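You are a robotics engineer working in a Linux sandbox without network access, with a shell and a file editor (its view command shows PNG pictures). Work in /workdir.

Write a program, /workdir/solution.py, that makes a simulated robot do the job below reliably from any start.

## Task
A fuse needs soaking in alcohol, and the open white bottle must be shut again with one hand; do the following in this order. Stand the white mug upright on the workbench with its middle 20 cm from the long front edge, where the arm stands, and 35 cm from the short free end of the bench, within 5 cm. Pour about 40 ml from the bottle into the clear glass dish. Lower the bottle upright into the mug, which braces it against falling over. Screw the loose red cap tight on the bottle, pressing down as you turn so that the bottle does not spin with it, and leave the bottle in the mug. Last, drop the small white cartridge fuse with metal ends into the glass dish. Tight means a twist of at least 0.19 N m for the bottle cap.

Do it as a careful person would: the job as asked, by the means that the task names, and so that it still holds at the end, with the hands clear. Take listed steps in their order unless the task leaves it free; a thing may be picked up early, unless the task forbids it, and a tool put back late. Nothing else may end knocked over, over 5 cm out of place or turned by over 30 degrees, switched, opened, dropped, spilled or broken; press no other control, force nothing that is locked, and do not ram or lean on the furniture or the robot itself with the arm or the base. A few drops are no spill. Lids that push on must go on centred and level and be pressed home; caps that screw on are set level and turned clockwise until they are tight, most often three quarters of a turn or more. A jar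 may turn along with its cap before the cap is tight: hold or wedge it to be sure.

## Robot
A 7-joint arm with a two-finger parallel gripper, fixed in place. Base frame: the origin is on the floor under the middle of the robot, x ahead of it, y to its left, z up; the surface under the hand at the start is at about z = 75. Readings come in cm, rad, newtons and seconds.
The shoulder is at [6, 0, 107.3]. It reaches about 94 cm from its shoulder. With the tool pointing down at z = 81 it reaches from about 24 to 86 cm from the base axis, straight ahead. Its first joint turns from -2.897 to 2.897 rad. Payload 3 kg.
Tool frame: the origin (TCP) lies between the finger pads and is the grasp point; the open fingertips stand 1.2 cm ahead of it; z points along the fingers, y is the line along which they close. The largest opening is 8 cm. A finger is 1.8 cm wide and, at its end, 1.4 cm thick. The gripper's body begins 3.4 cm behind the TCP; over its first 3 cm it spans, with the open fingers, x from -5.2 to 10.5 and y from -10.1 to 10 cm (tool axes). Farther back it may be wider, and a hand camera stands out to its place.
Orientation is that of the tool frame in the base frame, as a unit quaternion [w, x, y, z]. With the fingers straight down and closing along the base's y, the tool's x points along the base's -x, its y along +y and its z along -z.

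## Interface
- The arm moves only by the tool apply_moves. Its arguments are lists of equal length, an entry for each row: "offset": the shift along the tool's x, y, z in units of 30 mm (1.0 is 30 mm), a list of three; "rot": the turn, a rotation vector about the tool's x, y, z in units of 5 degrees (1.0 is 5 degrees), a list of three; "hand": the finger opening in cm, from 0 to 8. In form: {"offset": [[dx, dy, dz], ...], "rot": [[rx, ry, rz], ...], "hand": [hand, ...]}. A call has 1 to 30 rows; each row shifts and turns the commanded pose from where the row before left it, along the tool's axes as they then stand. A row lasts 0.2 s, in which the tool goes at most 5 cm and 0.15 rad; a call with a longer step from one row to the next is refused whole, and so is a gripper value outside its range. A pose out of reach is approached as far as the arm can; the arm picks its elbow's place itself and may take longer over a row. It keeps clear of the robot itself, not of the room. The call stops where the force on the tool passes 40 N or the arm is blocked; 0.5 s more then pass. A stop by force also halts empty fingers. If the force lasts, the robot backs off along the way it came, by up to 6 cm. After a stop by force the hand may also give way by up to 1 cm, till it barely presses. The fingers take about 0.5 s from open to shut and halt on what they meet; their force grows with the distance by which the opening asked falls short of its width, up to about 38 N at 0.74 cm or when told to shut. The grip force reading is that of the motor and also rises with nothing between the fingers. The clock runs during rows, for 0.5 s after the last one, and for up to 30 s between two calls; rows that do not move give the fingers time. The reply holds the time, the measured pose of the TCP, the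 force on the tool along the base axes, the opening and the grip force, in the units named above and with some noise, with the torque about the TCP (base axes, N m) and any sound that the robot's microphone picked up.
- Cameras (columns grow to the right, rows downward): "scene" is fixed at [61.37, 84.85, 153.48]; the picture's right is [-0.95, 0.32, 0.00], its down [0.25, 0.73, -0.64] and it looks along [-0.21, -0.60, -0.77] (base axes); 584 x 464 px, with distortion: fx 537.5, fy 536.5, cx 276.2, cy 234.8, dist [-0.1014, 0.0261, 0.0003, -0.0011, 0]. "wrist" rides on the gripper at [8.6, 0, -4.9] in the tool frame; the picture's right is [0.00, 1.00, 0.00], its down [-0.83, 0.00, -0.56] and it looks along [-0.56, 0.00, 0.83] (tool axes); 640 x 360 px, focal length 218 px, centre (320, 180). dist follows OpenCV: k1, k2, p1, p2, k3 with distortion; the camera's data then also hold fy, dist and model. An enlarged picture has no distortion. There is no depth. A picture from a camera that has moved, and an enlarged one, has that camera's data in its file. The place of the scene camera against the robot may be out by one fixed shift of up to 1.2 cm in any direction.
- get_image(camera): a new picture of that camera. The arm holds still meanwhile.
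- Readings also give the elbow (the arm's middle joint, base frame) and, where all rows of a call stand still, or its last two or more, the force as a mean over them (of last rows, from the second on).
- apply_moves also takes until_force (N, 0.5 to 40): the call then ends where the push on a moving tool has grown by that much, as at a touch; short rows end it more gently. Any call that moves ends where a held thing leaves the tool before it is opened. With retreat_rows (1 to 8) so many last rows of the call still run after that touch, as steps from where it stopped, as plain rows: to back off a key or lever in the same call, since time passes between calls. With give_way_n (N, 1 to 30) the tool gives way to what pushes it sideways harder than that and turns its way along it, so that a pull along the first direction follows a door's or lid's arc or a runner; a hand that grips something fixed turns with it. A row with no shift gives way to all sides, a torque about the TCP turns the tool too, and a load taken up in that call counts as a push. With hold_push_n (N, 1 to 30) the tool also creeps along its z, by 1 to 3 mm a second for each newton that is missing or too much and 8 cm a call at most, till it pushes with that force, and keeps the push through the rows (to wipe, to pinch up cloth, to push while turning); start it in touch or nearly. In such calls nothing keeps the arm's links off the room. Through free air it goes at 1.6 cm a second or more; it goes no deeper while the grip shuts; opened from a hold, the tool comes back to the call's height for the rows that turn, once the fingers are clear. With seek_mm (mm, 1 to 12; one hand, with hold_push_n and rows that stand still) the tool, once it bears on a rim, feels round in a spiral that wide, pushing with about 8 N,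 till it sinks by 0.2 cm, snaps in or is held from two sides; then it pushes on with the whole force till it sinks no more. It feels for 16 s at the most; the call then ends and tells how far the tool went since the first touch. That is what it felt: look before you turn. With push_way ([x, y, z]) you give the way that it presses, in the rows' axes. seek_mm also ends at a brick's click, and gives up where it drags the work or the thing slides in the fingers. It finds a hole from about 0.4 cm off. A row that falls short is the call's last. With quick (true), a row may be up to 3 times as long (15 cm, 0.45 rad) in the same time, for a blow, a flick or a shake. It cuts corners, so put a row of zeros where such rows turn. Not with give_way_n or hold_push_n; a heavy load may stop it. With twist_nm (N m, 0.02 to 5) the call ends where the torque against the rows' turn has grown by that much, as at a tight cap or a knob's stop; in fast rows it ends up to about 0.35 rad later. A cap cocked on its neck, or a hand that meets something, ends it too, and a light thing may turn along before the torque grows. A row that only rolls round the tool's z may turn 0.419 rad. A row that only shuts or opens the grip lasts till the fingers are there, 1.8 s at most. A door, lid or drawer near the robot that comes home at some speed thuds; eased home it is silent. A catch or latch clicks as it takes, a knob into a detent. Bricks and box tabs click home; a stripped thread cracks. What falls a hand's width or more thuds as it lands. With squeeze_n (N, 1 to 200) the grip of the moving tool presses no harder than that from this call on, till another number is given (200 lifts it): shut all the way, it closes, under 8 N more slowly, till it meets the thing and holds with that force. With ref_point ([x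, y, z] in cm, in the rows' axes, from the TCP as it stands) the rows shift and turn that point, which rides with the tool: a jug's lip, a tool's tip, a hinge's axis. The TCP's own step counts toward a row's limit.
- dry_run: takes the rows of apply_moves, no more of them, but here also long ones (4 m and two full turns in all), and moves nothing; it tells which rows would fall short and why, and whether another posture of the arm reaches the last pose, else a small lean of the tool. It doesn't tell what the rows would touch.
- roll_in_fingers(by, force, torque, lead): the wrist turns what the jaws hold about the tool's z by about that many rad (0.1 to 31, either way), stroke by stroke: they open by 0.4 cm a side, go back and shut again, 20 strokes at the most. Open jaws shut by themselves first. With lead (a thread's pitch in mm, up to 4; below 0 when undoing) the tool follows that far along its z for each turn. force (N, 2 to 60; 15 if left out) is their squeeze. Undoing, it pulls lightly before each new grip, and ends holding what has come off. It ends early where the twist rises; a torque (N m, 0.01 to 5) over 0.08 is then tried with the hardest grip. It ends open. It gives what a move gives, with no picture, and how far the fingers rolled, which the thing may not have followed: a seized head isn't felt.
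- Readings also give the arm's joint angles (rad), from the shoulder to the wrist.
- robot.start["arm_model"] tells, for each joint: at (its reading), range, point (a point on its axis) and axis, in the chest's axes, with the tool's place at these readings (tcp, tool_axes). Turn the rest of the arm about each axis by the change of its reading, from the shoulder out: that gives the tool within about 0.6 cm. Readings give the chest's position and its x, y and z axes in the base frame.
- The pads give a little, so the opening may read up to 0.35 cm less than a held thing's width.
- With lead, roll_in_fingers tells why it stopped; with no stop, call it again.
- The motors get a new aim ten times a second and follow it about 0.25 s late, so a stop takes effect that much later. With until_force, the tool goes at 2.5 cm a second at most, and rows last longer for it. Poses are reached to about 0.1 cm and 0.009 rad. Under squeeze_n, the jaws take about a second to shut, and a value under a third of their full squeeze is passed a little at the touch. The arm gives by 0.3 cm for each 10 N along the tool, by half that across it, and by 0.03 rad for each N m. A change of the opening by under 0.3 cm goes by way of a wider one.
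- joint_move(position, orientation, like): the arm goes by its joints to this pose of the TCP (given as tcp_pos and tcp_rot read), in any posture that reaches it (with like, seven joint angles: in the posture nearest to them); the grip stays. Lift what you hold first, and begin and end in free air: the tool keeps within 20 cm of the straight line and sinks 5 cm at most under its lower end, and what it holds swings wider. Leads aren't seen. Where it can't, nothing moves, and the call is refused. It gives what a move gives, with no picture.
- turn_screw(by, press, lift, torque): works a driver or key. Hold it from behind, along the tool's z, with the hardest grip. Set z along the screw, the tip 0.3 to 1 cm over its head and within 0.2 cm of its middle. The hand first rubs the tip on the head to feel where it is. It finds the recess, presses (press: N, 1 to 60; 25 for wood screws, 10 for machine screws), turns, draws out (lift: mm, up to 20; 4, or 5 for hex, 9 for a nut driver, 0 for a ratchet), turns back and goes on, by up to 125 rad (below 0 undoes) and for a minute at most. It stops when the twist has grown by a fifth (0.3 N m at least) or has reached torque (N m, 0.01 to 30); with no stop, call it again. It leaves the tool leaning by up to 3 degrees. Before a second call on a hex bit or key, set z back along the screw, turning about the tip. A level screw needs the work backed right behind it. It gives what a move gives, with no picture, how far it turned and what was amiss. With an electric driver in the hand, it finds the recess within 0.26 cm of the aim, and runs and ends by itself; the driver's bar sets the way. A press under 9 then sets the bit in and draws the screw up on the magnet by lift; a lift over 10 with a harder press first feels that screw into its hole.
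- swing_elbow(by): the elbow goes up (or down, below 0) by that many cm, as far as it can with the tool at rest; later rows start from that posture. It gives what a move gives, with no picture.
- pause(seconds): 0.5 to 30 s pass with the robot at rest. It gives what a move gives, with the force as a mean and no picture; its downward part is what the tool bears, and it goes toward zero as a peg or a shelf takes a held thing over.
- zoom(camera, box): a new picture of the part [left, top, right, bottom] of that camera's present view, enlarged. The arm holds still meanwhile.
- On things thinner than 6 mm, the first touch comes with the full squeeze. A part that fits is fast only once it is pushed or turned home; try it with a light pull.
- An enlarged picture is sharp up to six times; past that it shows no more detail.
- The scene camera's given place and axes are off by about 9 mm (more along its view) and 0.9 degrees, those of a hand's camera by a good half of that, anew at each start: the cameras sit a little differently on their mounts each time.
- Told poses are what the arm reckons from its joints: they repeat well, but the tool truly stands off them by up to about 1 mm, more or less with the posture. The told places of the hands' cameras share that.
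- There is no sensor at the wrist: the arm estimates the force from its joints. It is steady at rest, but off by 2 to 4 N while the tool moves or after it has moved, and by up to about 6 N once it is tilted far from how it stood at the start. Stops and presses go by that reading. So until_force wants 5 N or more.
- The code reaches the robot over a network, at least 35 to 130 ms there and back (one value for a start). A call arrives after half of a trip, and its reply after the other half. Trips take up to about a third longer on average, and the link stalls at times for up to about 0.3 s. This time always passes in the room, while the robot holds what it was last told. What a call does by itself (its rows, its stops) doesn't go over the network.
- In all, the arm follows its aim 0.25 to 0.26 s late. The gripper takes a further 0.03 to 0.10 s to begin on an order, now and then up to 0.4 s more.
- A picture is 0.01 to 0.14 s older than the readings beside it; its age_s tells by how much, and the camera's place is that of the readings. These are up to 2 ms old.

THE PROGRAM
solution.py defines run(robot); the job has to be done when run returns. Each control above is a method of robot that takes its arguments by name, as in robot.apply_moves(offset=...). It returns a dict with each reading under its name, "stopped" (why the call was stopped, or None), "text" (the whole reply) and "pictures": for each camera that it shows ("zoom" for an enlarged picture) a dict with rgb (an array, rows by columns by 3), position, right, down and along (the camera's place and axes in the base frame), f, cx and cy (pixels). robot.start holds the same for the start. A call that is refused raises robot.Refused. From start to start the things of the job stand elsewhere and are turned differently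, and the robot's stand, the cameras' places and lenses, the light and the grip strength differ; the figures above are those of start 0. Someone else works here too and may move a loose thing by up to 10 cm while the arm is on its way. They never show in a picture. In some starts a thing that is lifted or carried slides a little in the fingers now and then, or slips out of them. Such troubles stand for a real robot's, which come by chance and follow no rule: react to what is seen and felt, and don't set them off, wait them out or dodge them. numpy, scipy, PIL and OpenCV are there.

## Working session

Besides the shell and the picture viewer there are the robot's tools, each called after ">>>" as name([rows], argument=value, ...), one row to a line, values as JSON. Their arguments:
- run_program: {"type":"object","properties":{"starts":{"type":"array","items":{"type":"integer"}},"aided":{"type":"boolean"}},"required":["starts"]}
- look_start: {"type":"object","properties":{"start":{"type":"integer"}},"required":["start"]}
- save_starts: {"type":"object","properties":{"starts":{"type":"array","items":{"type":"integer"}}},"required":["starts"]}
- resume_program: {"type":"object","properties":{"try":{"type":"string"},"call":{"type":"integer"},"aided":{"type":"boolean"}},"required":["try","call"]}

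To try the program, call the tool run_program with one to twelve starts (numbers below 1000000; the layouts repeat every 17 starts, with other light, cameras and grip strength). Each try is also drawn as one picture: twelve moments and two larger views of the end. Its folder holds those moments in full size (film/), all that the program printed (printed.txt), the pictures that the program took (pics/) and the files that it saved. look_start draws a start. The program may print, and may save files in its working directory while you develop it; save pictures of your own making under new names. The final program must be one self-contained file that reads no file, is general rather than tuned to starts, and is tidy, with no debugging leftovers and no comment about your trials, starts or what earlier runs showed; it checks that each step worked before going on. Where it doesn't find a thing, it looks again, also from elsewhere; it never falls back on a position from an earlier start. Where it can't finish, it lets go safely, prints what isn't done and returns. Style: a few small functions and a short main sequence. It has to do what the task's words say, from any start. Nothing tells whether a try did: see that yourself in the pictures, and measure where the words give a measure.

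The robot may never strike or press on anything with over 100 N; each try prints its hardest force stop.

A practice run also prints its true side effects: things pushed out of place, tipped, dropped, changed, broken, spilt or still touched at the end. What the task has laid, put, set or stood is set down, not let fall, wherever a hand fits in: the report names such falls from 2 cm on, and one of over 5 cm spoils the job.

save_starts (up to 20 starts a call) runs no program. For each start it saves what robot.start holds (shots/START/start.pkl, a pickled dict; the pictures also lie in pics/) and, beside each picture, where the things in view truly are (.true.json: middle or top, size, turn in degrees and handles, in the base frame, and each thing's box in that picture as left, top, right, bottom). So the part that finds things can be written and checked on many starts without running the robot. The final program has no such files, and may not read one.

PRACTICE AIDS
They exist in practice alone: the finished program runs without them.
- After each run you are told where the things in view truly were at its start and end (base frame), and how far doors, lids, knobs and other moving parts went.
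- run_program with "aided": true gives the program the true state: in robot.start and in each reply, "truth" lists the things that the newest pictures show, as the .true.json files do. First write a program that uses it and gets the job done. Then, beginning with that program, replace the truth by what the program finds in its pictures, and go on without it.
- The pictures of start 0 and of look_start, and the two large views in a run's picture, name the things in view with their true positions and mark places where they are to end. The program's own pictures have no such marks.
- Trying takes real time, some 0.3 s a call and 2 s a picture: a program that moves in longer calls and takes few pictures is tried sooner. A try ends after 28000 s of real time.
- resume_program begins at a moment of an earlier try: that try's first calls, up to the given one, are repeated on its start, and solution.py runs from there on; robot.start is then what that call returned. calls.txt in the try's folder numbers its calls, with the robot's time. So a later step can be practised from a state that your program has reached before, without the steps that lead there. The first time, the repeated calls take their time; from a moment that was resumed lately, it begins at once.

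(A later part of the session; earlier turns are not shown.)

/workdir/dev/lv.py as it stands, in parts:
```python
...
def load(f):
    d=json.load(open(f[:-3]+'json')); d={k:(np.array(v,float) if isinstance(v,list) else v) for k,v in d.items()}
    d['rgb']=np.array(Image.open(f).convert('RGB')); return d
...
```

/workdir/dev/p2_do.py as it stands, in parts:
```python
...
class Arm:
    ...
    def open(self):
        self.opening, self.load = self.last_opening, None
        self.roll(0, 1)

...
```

```bash
cd /workdir; sed -n 440,880p solution.py
```

```text
    def pick_out(self, view, name):
        """Tries where the thing last stood, then the likeliest places in the view, each in a close-up."""
        lift = self.lift[name]
        guesses = sightings(view, name, at(self.arm.pos, 0), 35, lift, lambda p: abs(self.bench.depth(p) - 20) < 21)
        known = [self.spots[name]] if name in self.spots else []
        for guess in itertools.chain(known, (spot for spot, score in itertools.islice(guesses, 5) if score > 0.3)):
            if view.shows(at(guess, HEIGHT[name] + lift)):
                close = self.close_up(view, name, guess)
                spot, score = sighting(close, name, guess, 1.5, lift)
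                if score >= 1:
                    self.spots[name] = spot
                    return close
        return None

    def find(self, wanted, *others):
        """Finds a thing and, as far as they show, others; returns the close-up of the first."""
        found, names = {}, (wanted, *others)
        places = [(name, self.spots[name]) for name in names if name in self.spots]
        places += [(None, self.bench.point(along, 14)) for along in (0, 28, -25, 50, -48)]
        for name, place in places:
            if name not in found:
                view = View(self.look_down(place), self.mount)
                found.update({each: close for each in names
                              if each not in found and (close := self.pick_out(view, each))})
            if len(found) == len(names):
                break
        if wanted not in found:
            raise Setback(f'the {wanted} is not to be seen')
        return found[wanted]

    def check(self, view, name, within, least):
        """Where the view shows the thing, provided that it still stands as it did."""
        spot, score = sighting(view, name, self.spots[name], 2, self.lift[name])
        if score < least or apart(spot, self.spots[name]) > within:
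            raise Setback(f'the {name} has been moved')
        return spot

    def drums(self, name):
        """Upright cylinders (foot, radius, height) that hold the thing."""
        drums = [(self.spots[name] + self.lift[name] * UP, RADIUS[name], HEIGHT[name])]
        if name == 'mug' and self.handle is not None:
            drums.append((self.spots[name] + 5.7 * unit(self.handle), 2.0, 8.7))
        return drums

    def points(self, name):
        return np.vstack([foot + radius * unit(np.arange(12) * np.pi / 6) + up * UP
                          for foot, radius, height in self.drums(name) for up in np.linspace(0, height, 4)])

    def gap(self, points, *skip):
        """How far the points keep from the other things and from the gear at the back of the bench."""
        gaps = [np.maximum(apart(points, foot) - radius, points[..., 2] - foot[2] - height)
                for name in self.spots if name not in skip for foot, radius, height in self.drums(name)]
        return np.min(gaps + [np.maximum(44 - self.bench.depth(points), points[..., 2] - BENCH - 22)])

    def room(self, poses, opening, *skip):
        """The least clearance and spare reach of the hand over the poses, counted up to 2 cm."""
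        hand = hand_points(opening)
        return min(2, *(min(self.gap(point + hand @ axes.T, *skip), spare_reach(point, axes)) for point, axes in poses))


# ---------------------------------------------------------------- handling

class Load:
    """A thing in the hand: the pose in which it was taken, its outline in the tool frame and its seat."""

    def __init__(self, arm, scene, name):
        self.name, self.width, self.taken_at = name, arm.gap, (arm.pos, arm.yaw, arm.lean)
        self.spot, self.points = scene.spots[name], (scene.points(name) - arm.pos) @ arm.axes
        self.view, self.seat = scene.view(), self.spot
        self.seat = self.place(self.view) if name in ('mug', 'bottle') else None

    def place(self, view):
        """Where its rim puts it, as though the hand had not moved since it took hold; in doubt, at its seat."""
        self.view.rgb = view.rgb
        lifts = np.arange(-4.4, 0.7, 0.2)
        spots, scores = zip(*(sighting(self.view, self.name, self.spot, 3, lift) for lift in lifts))
        places = spots + lifts[:, None] * UP
        return places[np.argmax(scores - 0.25 * ramp(np.linalg.norm(places - self.seat, axis=1), 0.3, 1.2))]


def check_hold(arm, view, within=0.7):
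    """Makes sure that the load has not slid; one that stands on the bench again counts as put down."""
    load = arm.load
    if load.seat is not None and np.linalg.norm(load.place(view) - load.seat) > within:
        load.seat = None
        standing, hanging = (sighting(view, load.name, arm.pos, 5, lift)[1] for lift in (0, 1))
        if standing > max(hanging, 1.05):
            arm.load = None
        raise Setback(f'the {load.name} slid in the fingers')


def close_in(arm, scene, name, hold, yaw, lean, opening):
    """Brings the open fingers round a thing, looking again and again in case it is moved meanwhile."""
    back = -facing(yaw, lean)[:, 2]
    arm.opening = arm.last_opening = opening
    above = at(scene.spots[name] + hold + 7 * back, 23)
    arm.travel(above, yaw)
    arm.move(above, yaw, lean)
    for distance in (7, 4, 2, 0):
        arm.move(scene.spots[name] + hold + distance * back, yaw, lean, step=1.0, until_force=9)
        if distance == 7:
            scene.spots[name] = scene.check(scene.close_up(scene.view(), name, scene.spots[name]), name, 1.5, 0.9)
        elif distance:
            scene.check(scene.view(), name, 0.7, 0.6)


def pick_up(arm, scene, name, hold, yaw, opening, width, lean=0.0, squeeze=200):
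    """Takes hold of a thing with the TCP at hold from its foot."""
    close_in(arm, scene, name, hold, yaw, lean, opening)
    arm.shut(width, squeeze)
    arm.load = Load(arm, scene, name)


def carry(arm, scene, to, yaw=None, lean=None, least=0.0):
    """Takes the load across to above a point, round or over the things on the way, as low as they allow."""
    body = np.vstack([hand_points(arm.gap), arm.load.points])
    heights = max(arm.load.taken_at[0][2] - BENCH + 2.5, arm.height, least) + np.arange(15)

    def height_for(bow):
        poses = arm.line(to, yaw, lean, bow=bow)
        if bow and not all(5 < scene.bench.depth(point) < 28 for point, _ in poses):
            return np.inf
        swept = np.vstack([at(point, 0) + body @ axes.T for point, axes in poses])
        return next((height for height in heights if scene.gap(swept + height * UP, arm.load.name) > 2.2), heights[-1])

    bow = min(np.arange(-3, 4) / 10, key=lambda bow: height_for(bow) + 5 * abs(bow))
    height = height_for(bow)
    arm.move(at(arm.pos, height), step=1.5)
    check_hold(arm, scene.view(), 1.7)
    arm.move(at(to, height), yaw, lean, step=1.8, bow=bow)


def back_off(arm):
    arm.open()
    arm.follow(arm.line(arm.pos - 7 * arm.axes[:, 2]))


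def put_down(arm, scene, spot, height):
    """Lowers the load until it stands at the spot, with the TCP at about that height, and lets go."""
    if not arm.lower(height):
        raise Setback(f'the {arm.load.name} met something on its way down')
    scene.spots[arm.load.name] = at(spot, 0)
    back_off(arm)


def let_go(arm, scene):
    """Puts whatever is still held back where it was taken, and takes the hand clear."""
    if arm.load:
        point, yaw, lean = arm.load.taken_at
        with contextlib.suppress(Setback, arm.robot.Refused):
            carry(arm, scene, point, yaw, lean)
    if arm.load:
        with contextlib.suppress(Setback, arm.robot.Refused):
            arm.lower(point[2] - BENCH)
    back_off(arm)


def top_yaw(scene, name, height, opening, yaws):
    """The roomiest of the yaws for taking a thing from above."""
    point = at(scene.spots[name], height)
    return max(yaws, key=lambda yaw: scene.room([(point, facing(yaw))], opening, name)
               - 0.3 * abs(wrap(yaw - bearing(point) - 0.4)))


def take_by_neck(arm, scene):
    yaw = top_yaw(scene, 'bottle', 11.5, 5, bearing(scene.spots['bottle']) + np.arange(-1.2, 1.9, 0.3))
    pick_up(arm, scene, 'bottle', 11.5 * UP, yaw, opening=5, width=2.55)


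# ---------------------------------------------------------------- the steps

def survey(arm, scene):
    """Sets the camera right and finds the bench, the mug's goal and the things."""
    pictures = [arm.robot.start['pictures']['wrist']]
    for turn in (0.4, 1.2, -0.4, -1.2):
        pictures.append(scene.look_down(50 * unit(turn)))
        with contextlib.suppress(Setback):
            bench = Bench([View(picture, scene.mount) for picture in pictures])
            break
    else:
        raise Setback('the bench is not in sight')
    for along, depth, height, turn in ((-36, 2, 36, 0), (36, 2, 36, 0), (12, 12, 24, -1.0), (8, 12, 24, 1.9)):
        arm.travel(at(bench.point(along, depth), height), bearing(bench.inward) + turn, 0.17)
        pictures.append(scene.picture())
    scene.mount = calibrate(pictures)
    scene.bench = Bench([View(picture, scene.mount) for picture in pictures])
    end = scene.bench.free_end()
    scene.goal = scene.bench.point(end - 35 * np.sign(end), 20)
    scene.find(*RADIUS)


def place_mug(arm, scene):
    """Pinches the mug's rim, away from the handle, and stands the mug at its goal."""
    scene.find('mug')
    mug = scene.spots['mug']
    if apart(mug, scene.goal) < 3:
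        return
    arm.travel(at(mug + 6 * unit(bearing(mug) + 1.9), 25), bearing(mug) + 1.9, 0.4)
    close = scene.close_up(scene.view(), 'mug', mug)
    scene.check(close, 'mug', 0.7, 1)
    scene.handle = handle_direction(close, mug)
    middle = scene.goal - unit(scene.handle)
    goal = max((middle + far * unit(angle) for far in (0, 1, 2) for angle in np.arange(8) * np.pi / 4),
               key=lambda goal: min(scene.gap(scene.points('mug') + goal - mug, 'mug'), 2) - 0.4 * apart(goal, middle))

    def merit(pinch):
        side, yaw = pinch
        poses = [(at(spot + 3.65 * unit(side), height), facing(yaw)) for spot in (mug, goal) for height in (7.8, 23)]
        return (scene.room(poses, 3.5, 'mug') - 6 * max(0, np.cos(side - scene.handle) - 0.3)
                - 0.4 * abs(wrap(yaw - bearing(mug) - 0.6)))

    side, yaw = max(((side, side + quarter) for side in np.arange(24) * np.pi / 12
                     for quarter in (-np.pi / 2, np.pi / 2)), key=merit)
    pick_up(arm, scene, 'mug', 3.65 * unit(side) + 7.8 * UP, yaw, opening=3.5, width=0.55)
    carry(arm, scene, goal + 3.65 * unit(side))
    put_down(arm, scene, goal, 7.8)
    scene.check(scene.view(), 'mug', 1.0, 1)


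def roomiest_heading(scene, point, poses, opening, *skip):
    """The room and the heading, across the arm's reach, for the poses that a heading calls for."""
    def room(across):
        return scene.room(poses(bearing(point) - across), opening, *skip)

    across = max(np.radians(np.arange(50, 101, 5)), key=lambda across: room(across) - abs(across - 1.25))
    return room(across), bearing(point) - across


def side_approach(scene, bottle):
    def poses(heading):
        axes = facing(heading + np.pi, SIDE_LEAN)
        return [(at(bottle, SIDE_HEIGHT) - distance * axes[:, 2], axes) for distance in (0, 3.5, 7)]

    return roomiest_heading(scene, bottle, poses, 8, 'bottle')


def take_from_side(arm, scene):
    """Takes the bottle round its body, after shifting it by the neck if it stands too tight for that."""
    bottle = scene.spots['bottle']
    if side_approach(scene, bottle)[0] < 1:
        spots = (bottle + far * unit(angle) for far in range(4, 33, 4) for angle in np.arange(16) * np.pi / 8)
        free = next((spot for spot in spots if 8 < scene.bench.depth(spot) < 26 and scene.gap(spot, 'bottle') > 5.5
                     and side_approach(scene, spot)[0] > 1.7), None)
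        if free is None:
            raise Setback('there is no room to take the bottle from the side')
        take_by_neck(arm, scene)
        carry(arm, scene, free)
        put_down(arm, scene, free, 11.5)
    heading = side_approach(scene, scene.spots['bottle'])[1]
    pick_up(arm, scene, 'bottle', SIDE_HEIGHT * UP - 0.3 * unit(heading), heading + np.pi, 8, 5.5, SIDE_LEAN)


def pouring_pose(dish, heading, tilt):
    """The tool's pose that holds the bottle so far tilted, clear of the dish and at last with its lip over it."""
    axes = facing(heading + np.pi, SIDE_LEAN - tilt)
    lip = at(dish - (0.8 + 14 * max(0, 0.75 - tilt)) * unit(heading),
             max(2.6 + 11.8 * np.cos(tilt), 4.6 + 3.8 * np.cos(tilt)) + 1.6 * np.sin(tilt))
    return lip - axes @ facing(np.pi, SIDE_LEAN).T @ (1.5, 0, HEIGHT['bottle'] - SIDE_HEIGHT), axes


def tip(arm, scene, heading, tilt):
    """Tilts the bottle over the dish, lets it run and rights it again; returns the tilt that it had."""
    def sweep(to, step):
        start = SIDE_LEAN - arm.lean
        tilts = np.linspace(start, to, int(abs(to - start) / np.radians(step)) + 2)[1:]
        return arm.follow([pouring_pose(scene.spots['dish'], heading, each) for each in tilts])

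    try:
        if sweep(np.radians(58), 4):
            raise Setback('the bottle met something')
        view = scene.view()
        check_hold(arm, view, 2)
        scene.check(view, 'dish', 0.8, 0.55)
        sweep(tilt - 0.04, 1.5)
        sweep(tilt, 0.5)
        arm.note(arm.robot.pause(seconds=4))
        return SIDE_LEAN - arm.lean
    finally:
        if arm.load:
            sweep(0, 3.5)


def fill(arm, scene, heading):
    """Pours in helpings no larger than what is missing, and reads the level in the dish after each."""
    tilt = before = None
    for _ in range(14):
        view = scene.view()
        close = scene.close_up(view, 'dish', scene.spots['dish'])
        scene.spots['dish'] = scene.check(close, 'dish', 1.5, 0.5)
        poured = millilitres(close, scene.spots['dish'])
        if poured >= 36.5:
            return poured
        check_hold(arm, view)
        if tilt is None:
            tilt = min(scene.onsets, default=np.radians(72)) + poured / ML_PER_RAD - np.radians(4)
        elif poured > before + 3:
            scene.onsets.append(tilt - poured / ML_PER_RAD)
        missing, before = (32 if poured < 22 else 39) - poured, poured
        tilt = tip(arm, scene, heading, tilt + min(missing / ML_PER_RAD, np.radians(5)))
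    raise Setback('the dish does not fill')


def pour(arm, scene):
    """Takes the bottle beside the dish, pours and stands it back."""
    scene.find('dish')
    scene.find('bottle', 'mug', 'cap')
    take_from_side(arm, scene)
    dish = scene.spots['dish']
    _, heading = roomiest_heading(scene, dish, lambda way: [pouring_pose(dish, way, tilt) for tilt in (0, 0.7, 1.5)],
                                  5.5, 'bottle')
    beside = pouring_pose(dish, heading, 0)[0]
    carry(arm, scene, beside, heading + np.pi, SIDE_LEAN)
    view = scene.view()
    check_hold(arm, view)
    scene.check(view, 'dish', 1.5, 0.5)
    arm.move(beside, until_force=9)
    print(f'The dish holds about {fill(arm, scene, heading):.0f} ml.')
    let_go(arm, scene)


def lower_bottle(arm, scene):
    """Takes the bottle by its neck and lowers it into the mug."""
    place_mug(arm, scene)
    scene.find('bottle')
    if apart(scene.spots['bottle'], scene.spots['mug']) > 1.5:
        take_by_neck(arm, scene)
        mug = scene.spots['mug']
        yaw = bearing(mug) + np.copysign(1.3, wrap(bearing(arm.pos) - bearing(mug)))
        carry(arm, scene, mug + 13 * unit(yaw), yaw)
        carry(arm, scene, mug + 6.5 * unit(yaw), least=11.5 + HEIGHT['mug'] + 2.2)
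        mug = scene.spots['mug'] = scene.check(scene.view(), 'mug', 1.5, 0.9)
        arm.move(at(mug, arm.height), step=0.8, until_force=9)
        put_down(arm, scene, mug, 11.5 + MUG_FLOOR)
        scene.check(scene.view(), 'bottle', 1.5, 0.9)
    scene.lift['bottle'] = MUG_FLOOR


def set_cap(arm, scene):
    """Sets the cap level on the bottle's neck, feeling round for it if it lands on the rim."""
    scene.find('bottle')
    scene.find('cap', 'dish')
    yaw = top_yaw(scene, 'cap', CAP_GRIP, 5.2, bearing(scene.spots['cap']) + np.arange(-1.5, 3.2, 0.26))
    pick_up(arm, scene, 'cap', CAP_GRIP * UP, yaw, opening=5.2, width=3.25)
    ahead = (scene.spots['cap'] - arm.pos) @ unit(arm.yaw)
    carry(arm, scene, scene.spots['bottle'], bearing(scene.spots['bottle']) + 0.4, least=CAP_ON + CAP_GRIP + 7)
    mouth = scene.check(scene.close_up(scene.view(), 'bottle', scene.spots['bottle']), 'bottle', 1.5, 1)
    for aside, turn in [(0, 0)] + list(itertools.product((0.18, 0.36), (0, 3, 1, 4, 2, 5))):
        aim = mouth - ahead * unit(arm.yaw) + aside * unit(arm.yaw + turn * np.pi / 3)
        arm.move(at(aim, CAP_ON + CAP_GRIP + 1.9))
        if arm.lower(CAP_ON + CAP_GRIP, 0.65):
            scene.spots['cap'], scene.lift['cap'] = mouth, CAP_ON
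            back_off(arm)
            return
    raise Setback('the cap does not go over the neck')


def snug_up(arm, floor):
    """Turns the cap its last few degrees under a push just short of the arm's force stop."""
    for _ in range(8):
        down = np.clip(0.04 * (35 - arm.push), -0.1, 0.15)
        if arm.rows([(0, 0, down / 3)] * 3, [(0, 0, 0.016)] * 3) or arm.height < floor:
            break


def press_and_turn(arm, push, strokes, enough=np.inf):
    """Turns the cap clockwise under a push, until the twist is enough; returns the twist after each stroke."""
    twists, floor, sag = [], arm.height - 0.9, SAG_PER_N * push * unit(bearing(arm.pos))
    arm.shut(3.25)
    try:
        arm.rows([-sag @ arm.axes / 8] * 8, np.zeros((8, 3)), hold_push_n=push)
        for stroke in np.radians(strokes):
            if arm.roll(stroke, int(stroke / 0.06) + 2, hold_push_n=push) or arm.height < floor:
                raise Setback('the fingers lost their hold on the cap')
            twists.append(arm.twist)
            if len(twists) > 4 and np.mean(twists[-4:]) > enough:
                snug_up(arm, floor)
                break
    finally:
        arm.rows([sag @ arm.axes / 6] * 6, np.zeros((6, 3)), hold_push_n=2)
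        arm.open()
    return twists


def tighten_cap(arm, scene):
    """Runs the cap down its thread, then turns it on under a hard push until the twist has risen."""
    scene.find('cap')
    yaw = bearing(scene.spots['cap']) + 2.4
    close_in(arm, scene, 'cap', (CAP_ON + CAP_GRIP) * UP, yaw, 0.0, 5.2)
    enough = np.median(press_and_turn(arm, 15, [20] * 10)) + 0.1
    for strokes in ([58] + [4] * 12, [8] * 20, [8] * 20):
        arm.move(at(arm.pos, CAP_ON + CAP_GRIP - 0.25), yaw)
        if np.mean(press_and_turn(arm, 30, strokes, enough)[-4:]) > enough:
            back_off(arm)
            return
    raise Setback('the cap does not get tight')


def drop_fuse(arm, scene):
    """Takes the fuse across its length and lets it go low over the dish."""
    close = scene.find('fuse', 'dish')
    if apart(scene.spots['fuse'], scene.spots['dish']) > DISH_BORE:
        along = fuse_direction(close, scene.spots['fuse'])
        yaw = top_yaw(scene, 'fuse', 1.35, 2.4, (along, along + np.pi))
        pick_up(arm, scene, 'fuse', 1.35 * UP, yaw, opening=2.4, width=0.58, squeeze=15)
        carry(arm, scene, scene.spots['dish'], least=10)
        dish = scene.check(scene.view(), 'dish', 1.5, 0.55)
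        arm.move(at(dish, 3.2), step=1.0, until_force=9)
        scene.spots['fuse'] = dish
        back_off(arm)
        scene.check(scene.close_up(scene.view(), 'fuse', dish), 'fuse', 2, 0.55)


def attempt(step, arm, scene):
    """Runs a step, and after a setback puts things down and runs it again; tells whether it got done."""
    for _ in range(8):
        try:
            step(arm, scene)
            return True
        except (Setback, arm.robot.Refused) as trouble:
            print(f'{step.__name__}: {trouble}')
            let_go(arm, scene)
    return False


def run(robot):
    arm = Arm(robot)
    scene = Scene(arm)
    steps = [survey, place_mug, pour, lower_bottle, set_cap, tighten_cap, drop_fuse]
    while steps and attempt(steps[0], arm, scene):
        steps.pop(0)
    arm.follow(arm.line(at(arm.pos, max(arm.height, 25))))
    print('Not done: ' + ', '.join(step.__name__ for step in steps) if steps else 'All done.')
```

```bash
cd /workdir; ls runs/038_start133 runs/038_start133/pics | head -40; cat dev/lv.py; sed -n 80,130p runs/038_start133/calls.txt
```

```text
runs/038_start133:
calls.txt
film
film.png
pics
printed.txt
solution.py

runs/038_start133/pics:
000_scene.json
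000_scene.png
000_wrist.json
000_wrist.png
002_wrist.json
002_wrist.png
004_wrist.json
004_wrist.png
007_wrist.json
007_wrist.png
009_wrist.json
009_wrist.png
012_wrist.json
012_wrist.png
014_wrist.json
014_wrist.png
015_zoom.json
015_zoom.png
017_zoom.json
017_zoom.png
018_zoom.json
018_zoom.png
019_zoom.json
019_zoom.png
020_zoom.json
020_zoom.png
023_wrist.json
023_wrist.png
024_zoom.json
024_zoom.png
026_wrist.json
import sys,glob,json,re,numpy as np
from PIL import Image
from final import *
def load(f):
    d=json.load(open(f[:-3]+'json')); d={k:(np.array(v,float) if isinstance(v,list) else v) for k,v in d.items()}
    d['rgb']=np.array(Image.open(f).convert('RGB')); return d
for d in sorted(glob.glob(f'../runs/{sys.argv[1]}')):
    fs=sorted(f for f in glob.glob(d+'/pics/*.png') if 'scene' not in f)
    first=next(i for i,f in enumerate(fs) if 'zoom' in f)
    P=[load(f) for f in fs]; mount=calibrate(P[:first-1])
    last=[p for p,f in zip(P,fs) if 'zoom' in f][-1]; v=View(last,mount)
    dish=sighting(v,'dish',v.on_bench(np.array([[320,180.]]))[0],4)[0]
    o=[];prev=None
    for p,f in zip(P,fs):
        if 'zoom' in f and -0.9<p['along'][2]<-0.87 and 92<p['position'][2]<95:
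            v=View(p,mount)
            if np.linalg.norm(v.pixels(at(dish,3.2))-(320,180))<150:
                s,z=sighting(v,'dish',dish,1.5)
                if z>.5: o.append('%s:%.1f'%(f[-12:-9],millilitres(v,s)))
    print(d[8:],*o)
80 111.6 s get_image
81 115.5 s apply_moves
82 117.1 s apply_moves
83 121.6 s pause
84 126.8 s apply_moves
85 126.9 s get_image
86 127.0 s zoom
87 131.6 s apply_moves
88 131.7 s get_image
89 136.2 s apply_moves
90 137.8 s apply_moves
91 142.4 s pause
92 147.8 s apply_moves
93 147.9 s get_image
94 148.0 s zoom
95 152.4 s apply_moves
96 152.5 s get_image
97 157.2 s apply_moves
98 158.8 s apply_moves
99 163.4 s pause
100 168.8 s apply_moves
101 168.9 s get_image
102 169.0 s zoom
103 173.4 s apply_moves
104 173.5 s get_image
105 178.2 s apply_moves
106 179.8 s apply_moves
107 184.3 s pause
108 189.9 s apply_moves
109 190.0 s get_image
110 190.1 s zoom
111 194.3 s apply_moves
112 194.4 s get_image
113 199.4 s apply_moves
114 201.0 s apply_moves
115 205.6 s pause
116 211.1 s apply_moves
117 211.2 s get_image
118 211.3 s zoom
119 215.7 s apply_moves
120 215.8 s get_image
121 220.5 s apply_moves
122 222.1 s apply_moves
123 226.7 s pause
124 232.2 s apply_moves
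125 232.3 s get_image
126 232.4 s zoom
127 237.0 s apply_moves
128 237.1 s get_image
129 242.0 s apply_moves
130 243.3 s apply_moves
```

```bash
cd /workdir/dev; export OMP_NUM_THREADS=1 OPENBLAS_NUM_THREADS=1; python3 lv.py '038_start*' 2>&1 | tail -20; python3 lv.py '02[789]_start1*' 2>&1 | tail -40
```

```text
038_start133 084:0.0 094:0.0 104:11.5 114:34.5 124:34.5 134:34.5 144:34.5 154:35.3 163:35.3 172:34.5 182:34.5 191:35.3 200:34.5 209:38.9
038_start134 086:0.0 096:0.0 106:10.6 116:30.9 126:40.6
038_start135 090:0.0 106:0.0 116:0.0 126:10.6 136:30.9 146:40.6
038_start136 085:0.0 095:0.0 105:0.0 115:22.1 125:40.6
038_start137 083:0.0 093:0.0 103:9.7 113:30.0 123:41.5
038_start138 084:0.0 094:0.0 104:14.1 114:29.2 124:40.6
038_start139 068:0.0 084:0.0 094:0.0 104:8.0 114:33.6 124:42.4
038_start140 130:0.0 140:0.0 150:9.7 160:30.0 169:43.3
038_start141 119:0.0 129:0.0 139:18.6 149:31.8 159:37.1
027_start111 094:0.0 104:0.0 114:12.4 124:32.7 134:37.1
027_start112 096:0.0 112:0.0 122:0.0 132:11.5 142:26.5 152:41.5
027_start113 108:0.0 118:0.0 128:10.6 138:31.8 148:37.1
027_start114 092:0.0 108:0.0 118:0.0 128:10.6 138:32.7 148:39.8
027_start115 068:0.0 084:0.0 094:0.0 104:12.4 114:28.3 124:42.4
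027_start116 070:0.0 086:0.0 096:0.0 106:10.6 116:30.9 126:41.5
027_start117 087:0.0 097:0.0 107:4.4 117:30.0 127:41.5
027_start118 115:0.0 131:0.0 141:0.0 151:5.3 161:27.4 170:40.6
027_start119 085:0.0 096:0.0 106:8.8 116:30.9 126:34.5 136:37.1
027_start120 084:0.0 095:0.0 105:9.7 115:33.6 125:41.5
027_start121 084:0.0 094:0.0 104:7.1 114:31.8 124:39.8
027_start122 085:0.0 101:0.0 111:0.0 121:10.6 131:29.2 141:41.5
Traceback (most recent call last):
  File "/workdir/dev/lv.py", line 9, in <module>
    first=next(i for i,f in enumerate(fs) if 'zoom' in f)
StopIteration
```

```bash
cd /workdir/dev; export OMP_NUM_THREADS=1 OPENBLAS_NUM_THREADS=1; cat > st133.py <<'E'
import sys,glob,json,re,numpy as np,cv2
from PIL import Image
d='../runs/038_start133'
fs=[f for f in sorted(glob.glob(d+'/pics/*wrist.png')) if 80<=int(f.split('/')[-1][:3])<=212]
rows=[]
for f in fs:
    j=json.load(open(f[:-3]+'json'))
    print(f[-13:-4],np.round(j['along'],3),np.round(j['position'],2))
up=[f for f in fs if -0.9<json.load(open(f[:-3]+'json'))['along'][2]<-0.87]
ims=[]
for f in up:
    im=np.array(Image.open(f).convert('RGB'))[120:360,200:440].copy()
    cv2.putText(im,f[-13:-10],(5,15),0,.5,(0,0,255),1)
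    for y in range(0,240,20): im[y,::4]=(255,0,0)
    ims.append(im)
while len(ims)%5: ims.append(np.zeros_like(ims[0]))
Image.fromarray(np.vstack([np.hstack(ims[i:i+5]) for i in range(0,len(ims),5)])).save('st133.png')
E
python3 st133.py; awk 'NR>=60 && NR<=182{t=$2; if(prev!="") printf "%s %s %.1f | ", $1,$4,t-prev; prev=t; if($4=="zoom") print ""}' ../runs/038_start133/calls.txt
```

```text
081_wrist [ 0.349 -0.315 -0.883] [49.97 40.63 93.56]
083_wrist [ 0.349 -0.315 -0.883] [50.12 40.56 93.72]
087_wrist [-0.373  0.336 -0.865] [61.26 30.46 89.04]
093_wrist [ 0.35  -0.307 -0.885] [50.01 40.45 93.73]
097_wrist [-0.373  0.331 -0.867] [61.25 30.51 89.08]
103_wrist [ 0.35  -0.309 -0.884] [50.08 40.51 93.82]
107_wrist [-0.374  0.332 -0.866] [61.21 30.56 89.03]
113_wrist [ 0.345 -0.315 -0.884] [50.08 40.47 93.72]
117_wrist [-0.372  0.329 -0.868] [61.24 30.64 89.08]
123_wrist [ 0.347 -0.312 -0.884] [50.1  40.46 93.69]
127_wrist [-0.372  0.337 -0.865] [61.19 30.48 89.07]
133_wrist [ 0.344 -0.312 -0.886] [50.09 40.54 93.74]
137_wrist [-0.376  0.332 -0.865] [61.22 30.48 89.  ]
143_wrist [ 0.349 -0.312 -0.884] [50.02 40.53 93.79]
146_wrist [-0.381  0.336 -0.862] [61.33 30.48 88.92]
153_wrist [ 0.345 -0.311 -0.886] [50.16 40.5  93.77]
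156_wrist [-0.377  0.332 -0.865] [61.24 30.61 89.09]
162_wrist [ 0.343 -0.313 -0.886] [50.19 40.55 93.75]
165_wrist [-0.37   0.334 -0.867] [61.23 30.56 89.14]
171_wrist [ 0.344 -0.311 -0.886] [50.23 40.54 93.8 ]
175_wrist [-0.372  0.334 -0.866] [61.11 30.45 88.99]
181_wrist [ 0.342 -0.31  -0.887] [50.14 40.55 93.83]
184_wrist [-0.37   0.335 -0.867] [61.16 30.51 89.1 ]
190_wrist [ 0.341 -0.306 -0.889] [50.13 40.45 93.76]
193_wrist [-0.376  0.331 -0.866] [61.13 30.6  88.97]
199_wrist [ 0.347 -0.315 -0.884] [50.08 40.53 93.71]
202_wrist [-0.372  0.335 -0.866] [61.19 30.46 88.94]
208_wrist [ 0.346 -0.31  -0.886] [50.09 40.46 93.77]
211_wrist [ 0.345 -0.31  -0.886] [50.13 40.45 93.76]
61 apply_moves 1.4 | 62 apply_moves 1.5 | 63 get_image 0.1 | 64 apply_moves 1.8 | 65 get_image 0.1 | 66 apply_moves 2.7 | 67 get_image 0.1 | 68 apply_moves 1.5 | 69 get_image 0.1 | 70 zoom 0.1 | 
71 apply_moves 4.5 | 72 get_image 0.2 | 73 apply_moves 3.1 | 74 apply_moves 1.6 | 75 pause 4.6 | 76 apply_moves 4.8 | 77 get_image 0.1 | 78 zoom 0.1 | 
79 apply_moves 4.1 | 80 get_image 0.1 | 81 apply_moves 3.9 | 82 apply_moves 1.6 | 83 pause 4.5 | 84 apply_moves 5.2 | 85 get_image 0.1 | 86 zoom 0.1 | 
87 apply_moves 4.6 | 88 get_image 0.1 | 89 apply_moves 4.5 | 90 apply_moves 1.6 | 91 pause 4.6 | 92 apply_moves 5.4 | 93 get_image 0.1 | 94 zoom 0.1 | 
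95 apply_moves 4.4 | 96 get_image 0.1 | 97 apply_moves 4.7 | 98 apply_moves 1.6 | 99 pause 4.6 | 100 apply_moves 5.4 | 101 get_image 0.1 | 102 zoom 0.1 | 
103 apply_moves 4.4 | 104 get_image 0.1 | 105 apply_moves 4.7 | 106 apply_moves 1.6 | 107 pause 4.5 | 108 apply_moves 5.6 | 109 get_image 0.1 | 110 zoom 0.1 | 
111 apply_moves 4.2 | 112 get_image 0.1 | 113 apply_moves 5.0 | 114 apply_moves 1.6 | 115 pause 4.6 | 116 apply_moves 5.5 | 117 get_image 0.1 | 118 zoom 0.1 | 
119 apply_moves 4.4 | 120 get_image 0.1 | 121 apply_moves 4.7 | 122 apply_moves 1.6 | 123 pause 4.6 | 124 apply_moves 5.5 | 125 get_image 0.1 | 126 zoom 0.1 | 
127 apply_moves 4.6 | 128 get_image 0.1 | 129 apply_moves 4.9 | 130 apply_moves 1.3 | 131 pause 4.6 | 132 apply_moves 5.6 | 133 get_image 0.1 | 134 zoom 0.1 | 
135 apply_moves 4.1 | 136 get_image 0.2 | 137 apply_moves 4.8 | 138 apply_moves 1.6 | 139 pause 4.6 | 140 apply_moves 5.6 | 141 get_image 0.1 | 142 zoom 0.1 | 
143 apply_moves 4.1 | 144 get_image 0.1 | 145 apply_moves 4.8 | 146 apply_moves 1.6 | 147 pause 4.6 | 148 apply_moves 5.6 | 149 get_image 0.1 | 150 zoom 0.1 | 
151 apply_moves 4.3 | 152 get_image 0.1 | 153 apply_moves 5.2 | 154 apply_moves 1.4 | 155 pause 4.6 | 156 apply_moves 5.6 | 157 get_image 0.1 | 158 zoom 0.0 | 
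159 apply_moves 4.3 | 160 get_image 0.1 | 161 apply_moves 4.9 | 162 apply_moves 1.6 | 163 pause 4.6 | 164 apply_moves 5.8 | 165 get_image 0.1 | 166 zoom 0.1 | 
167 apply_moves 4.1 | 168 get_image 0.1 | 169 apply_moves 5.2 | 170 apply_moves 1.5 | 171 pause 4.6 | 172 apply_moves 5.8 | 173 get_image 0.1 | 174 zoom 0.1 | 
175 apply_moves 0.8 | 176 get_image 0.1 | 177 apply_moves 2.3 | 178 apply_moves 1.8 | 179 apply_moves 1.0 | 180 apply_moves 1.1 | 181 apply_moves 1.9 | 182 joint_move 2.5 | 
```

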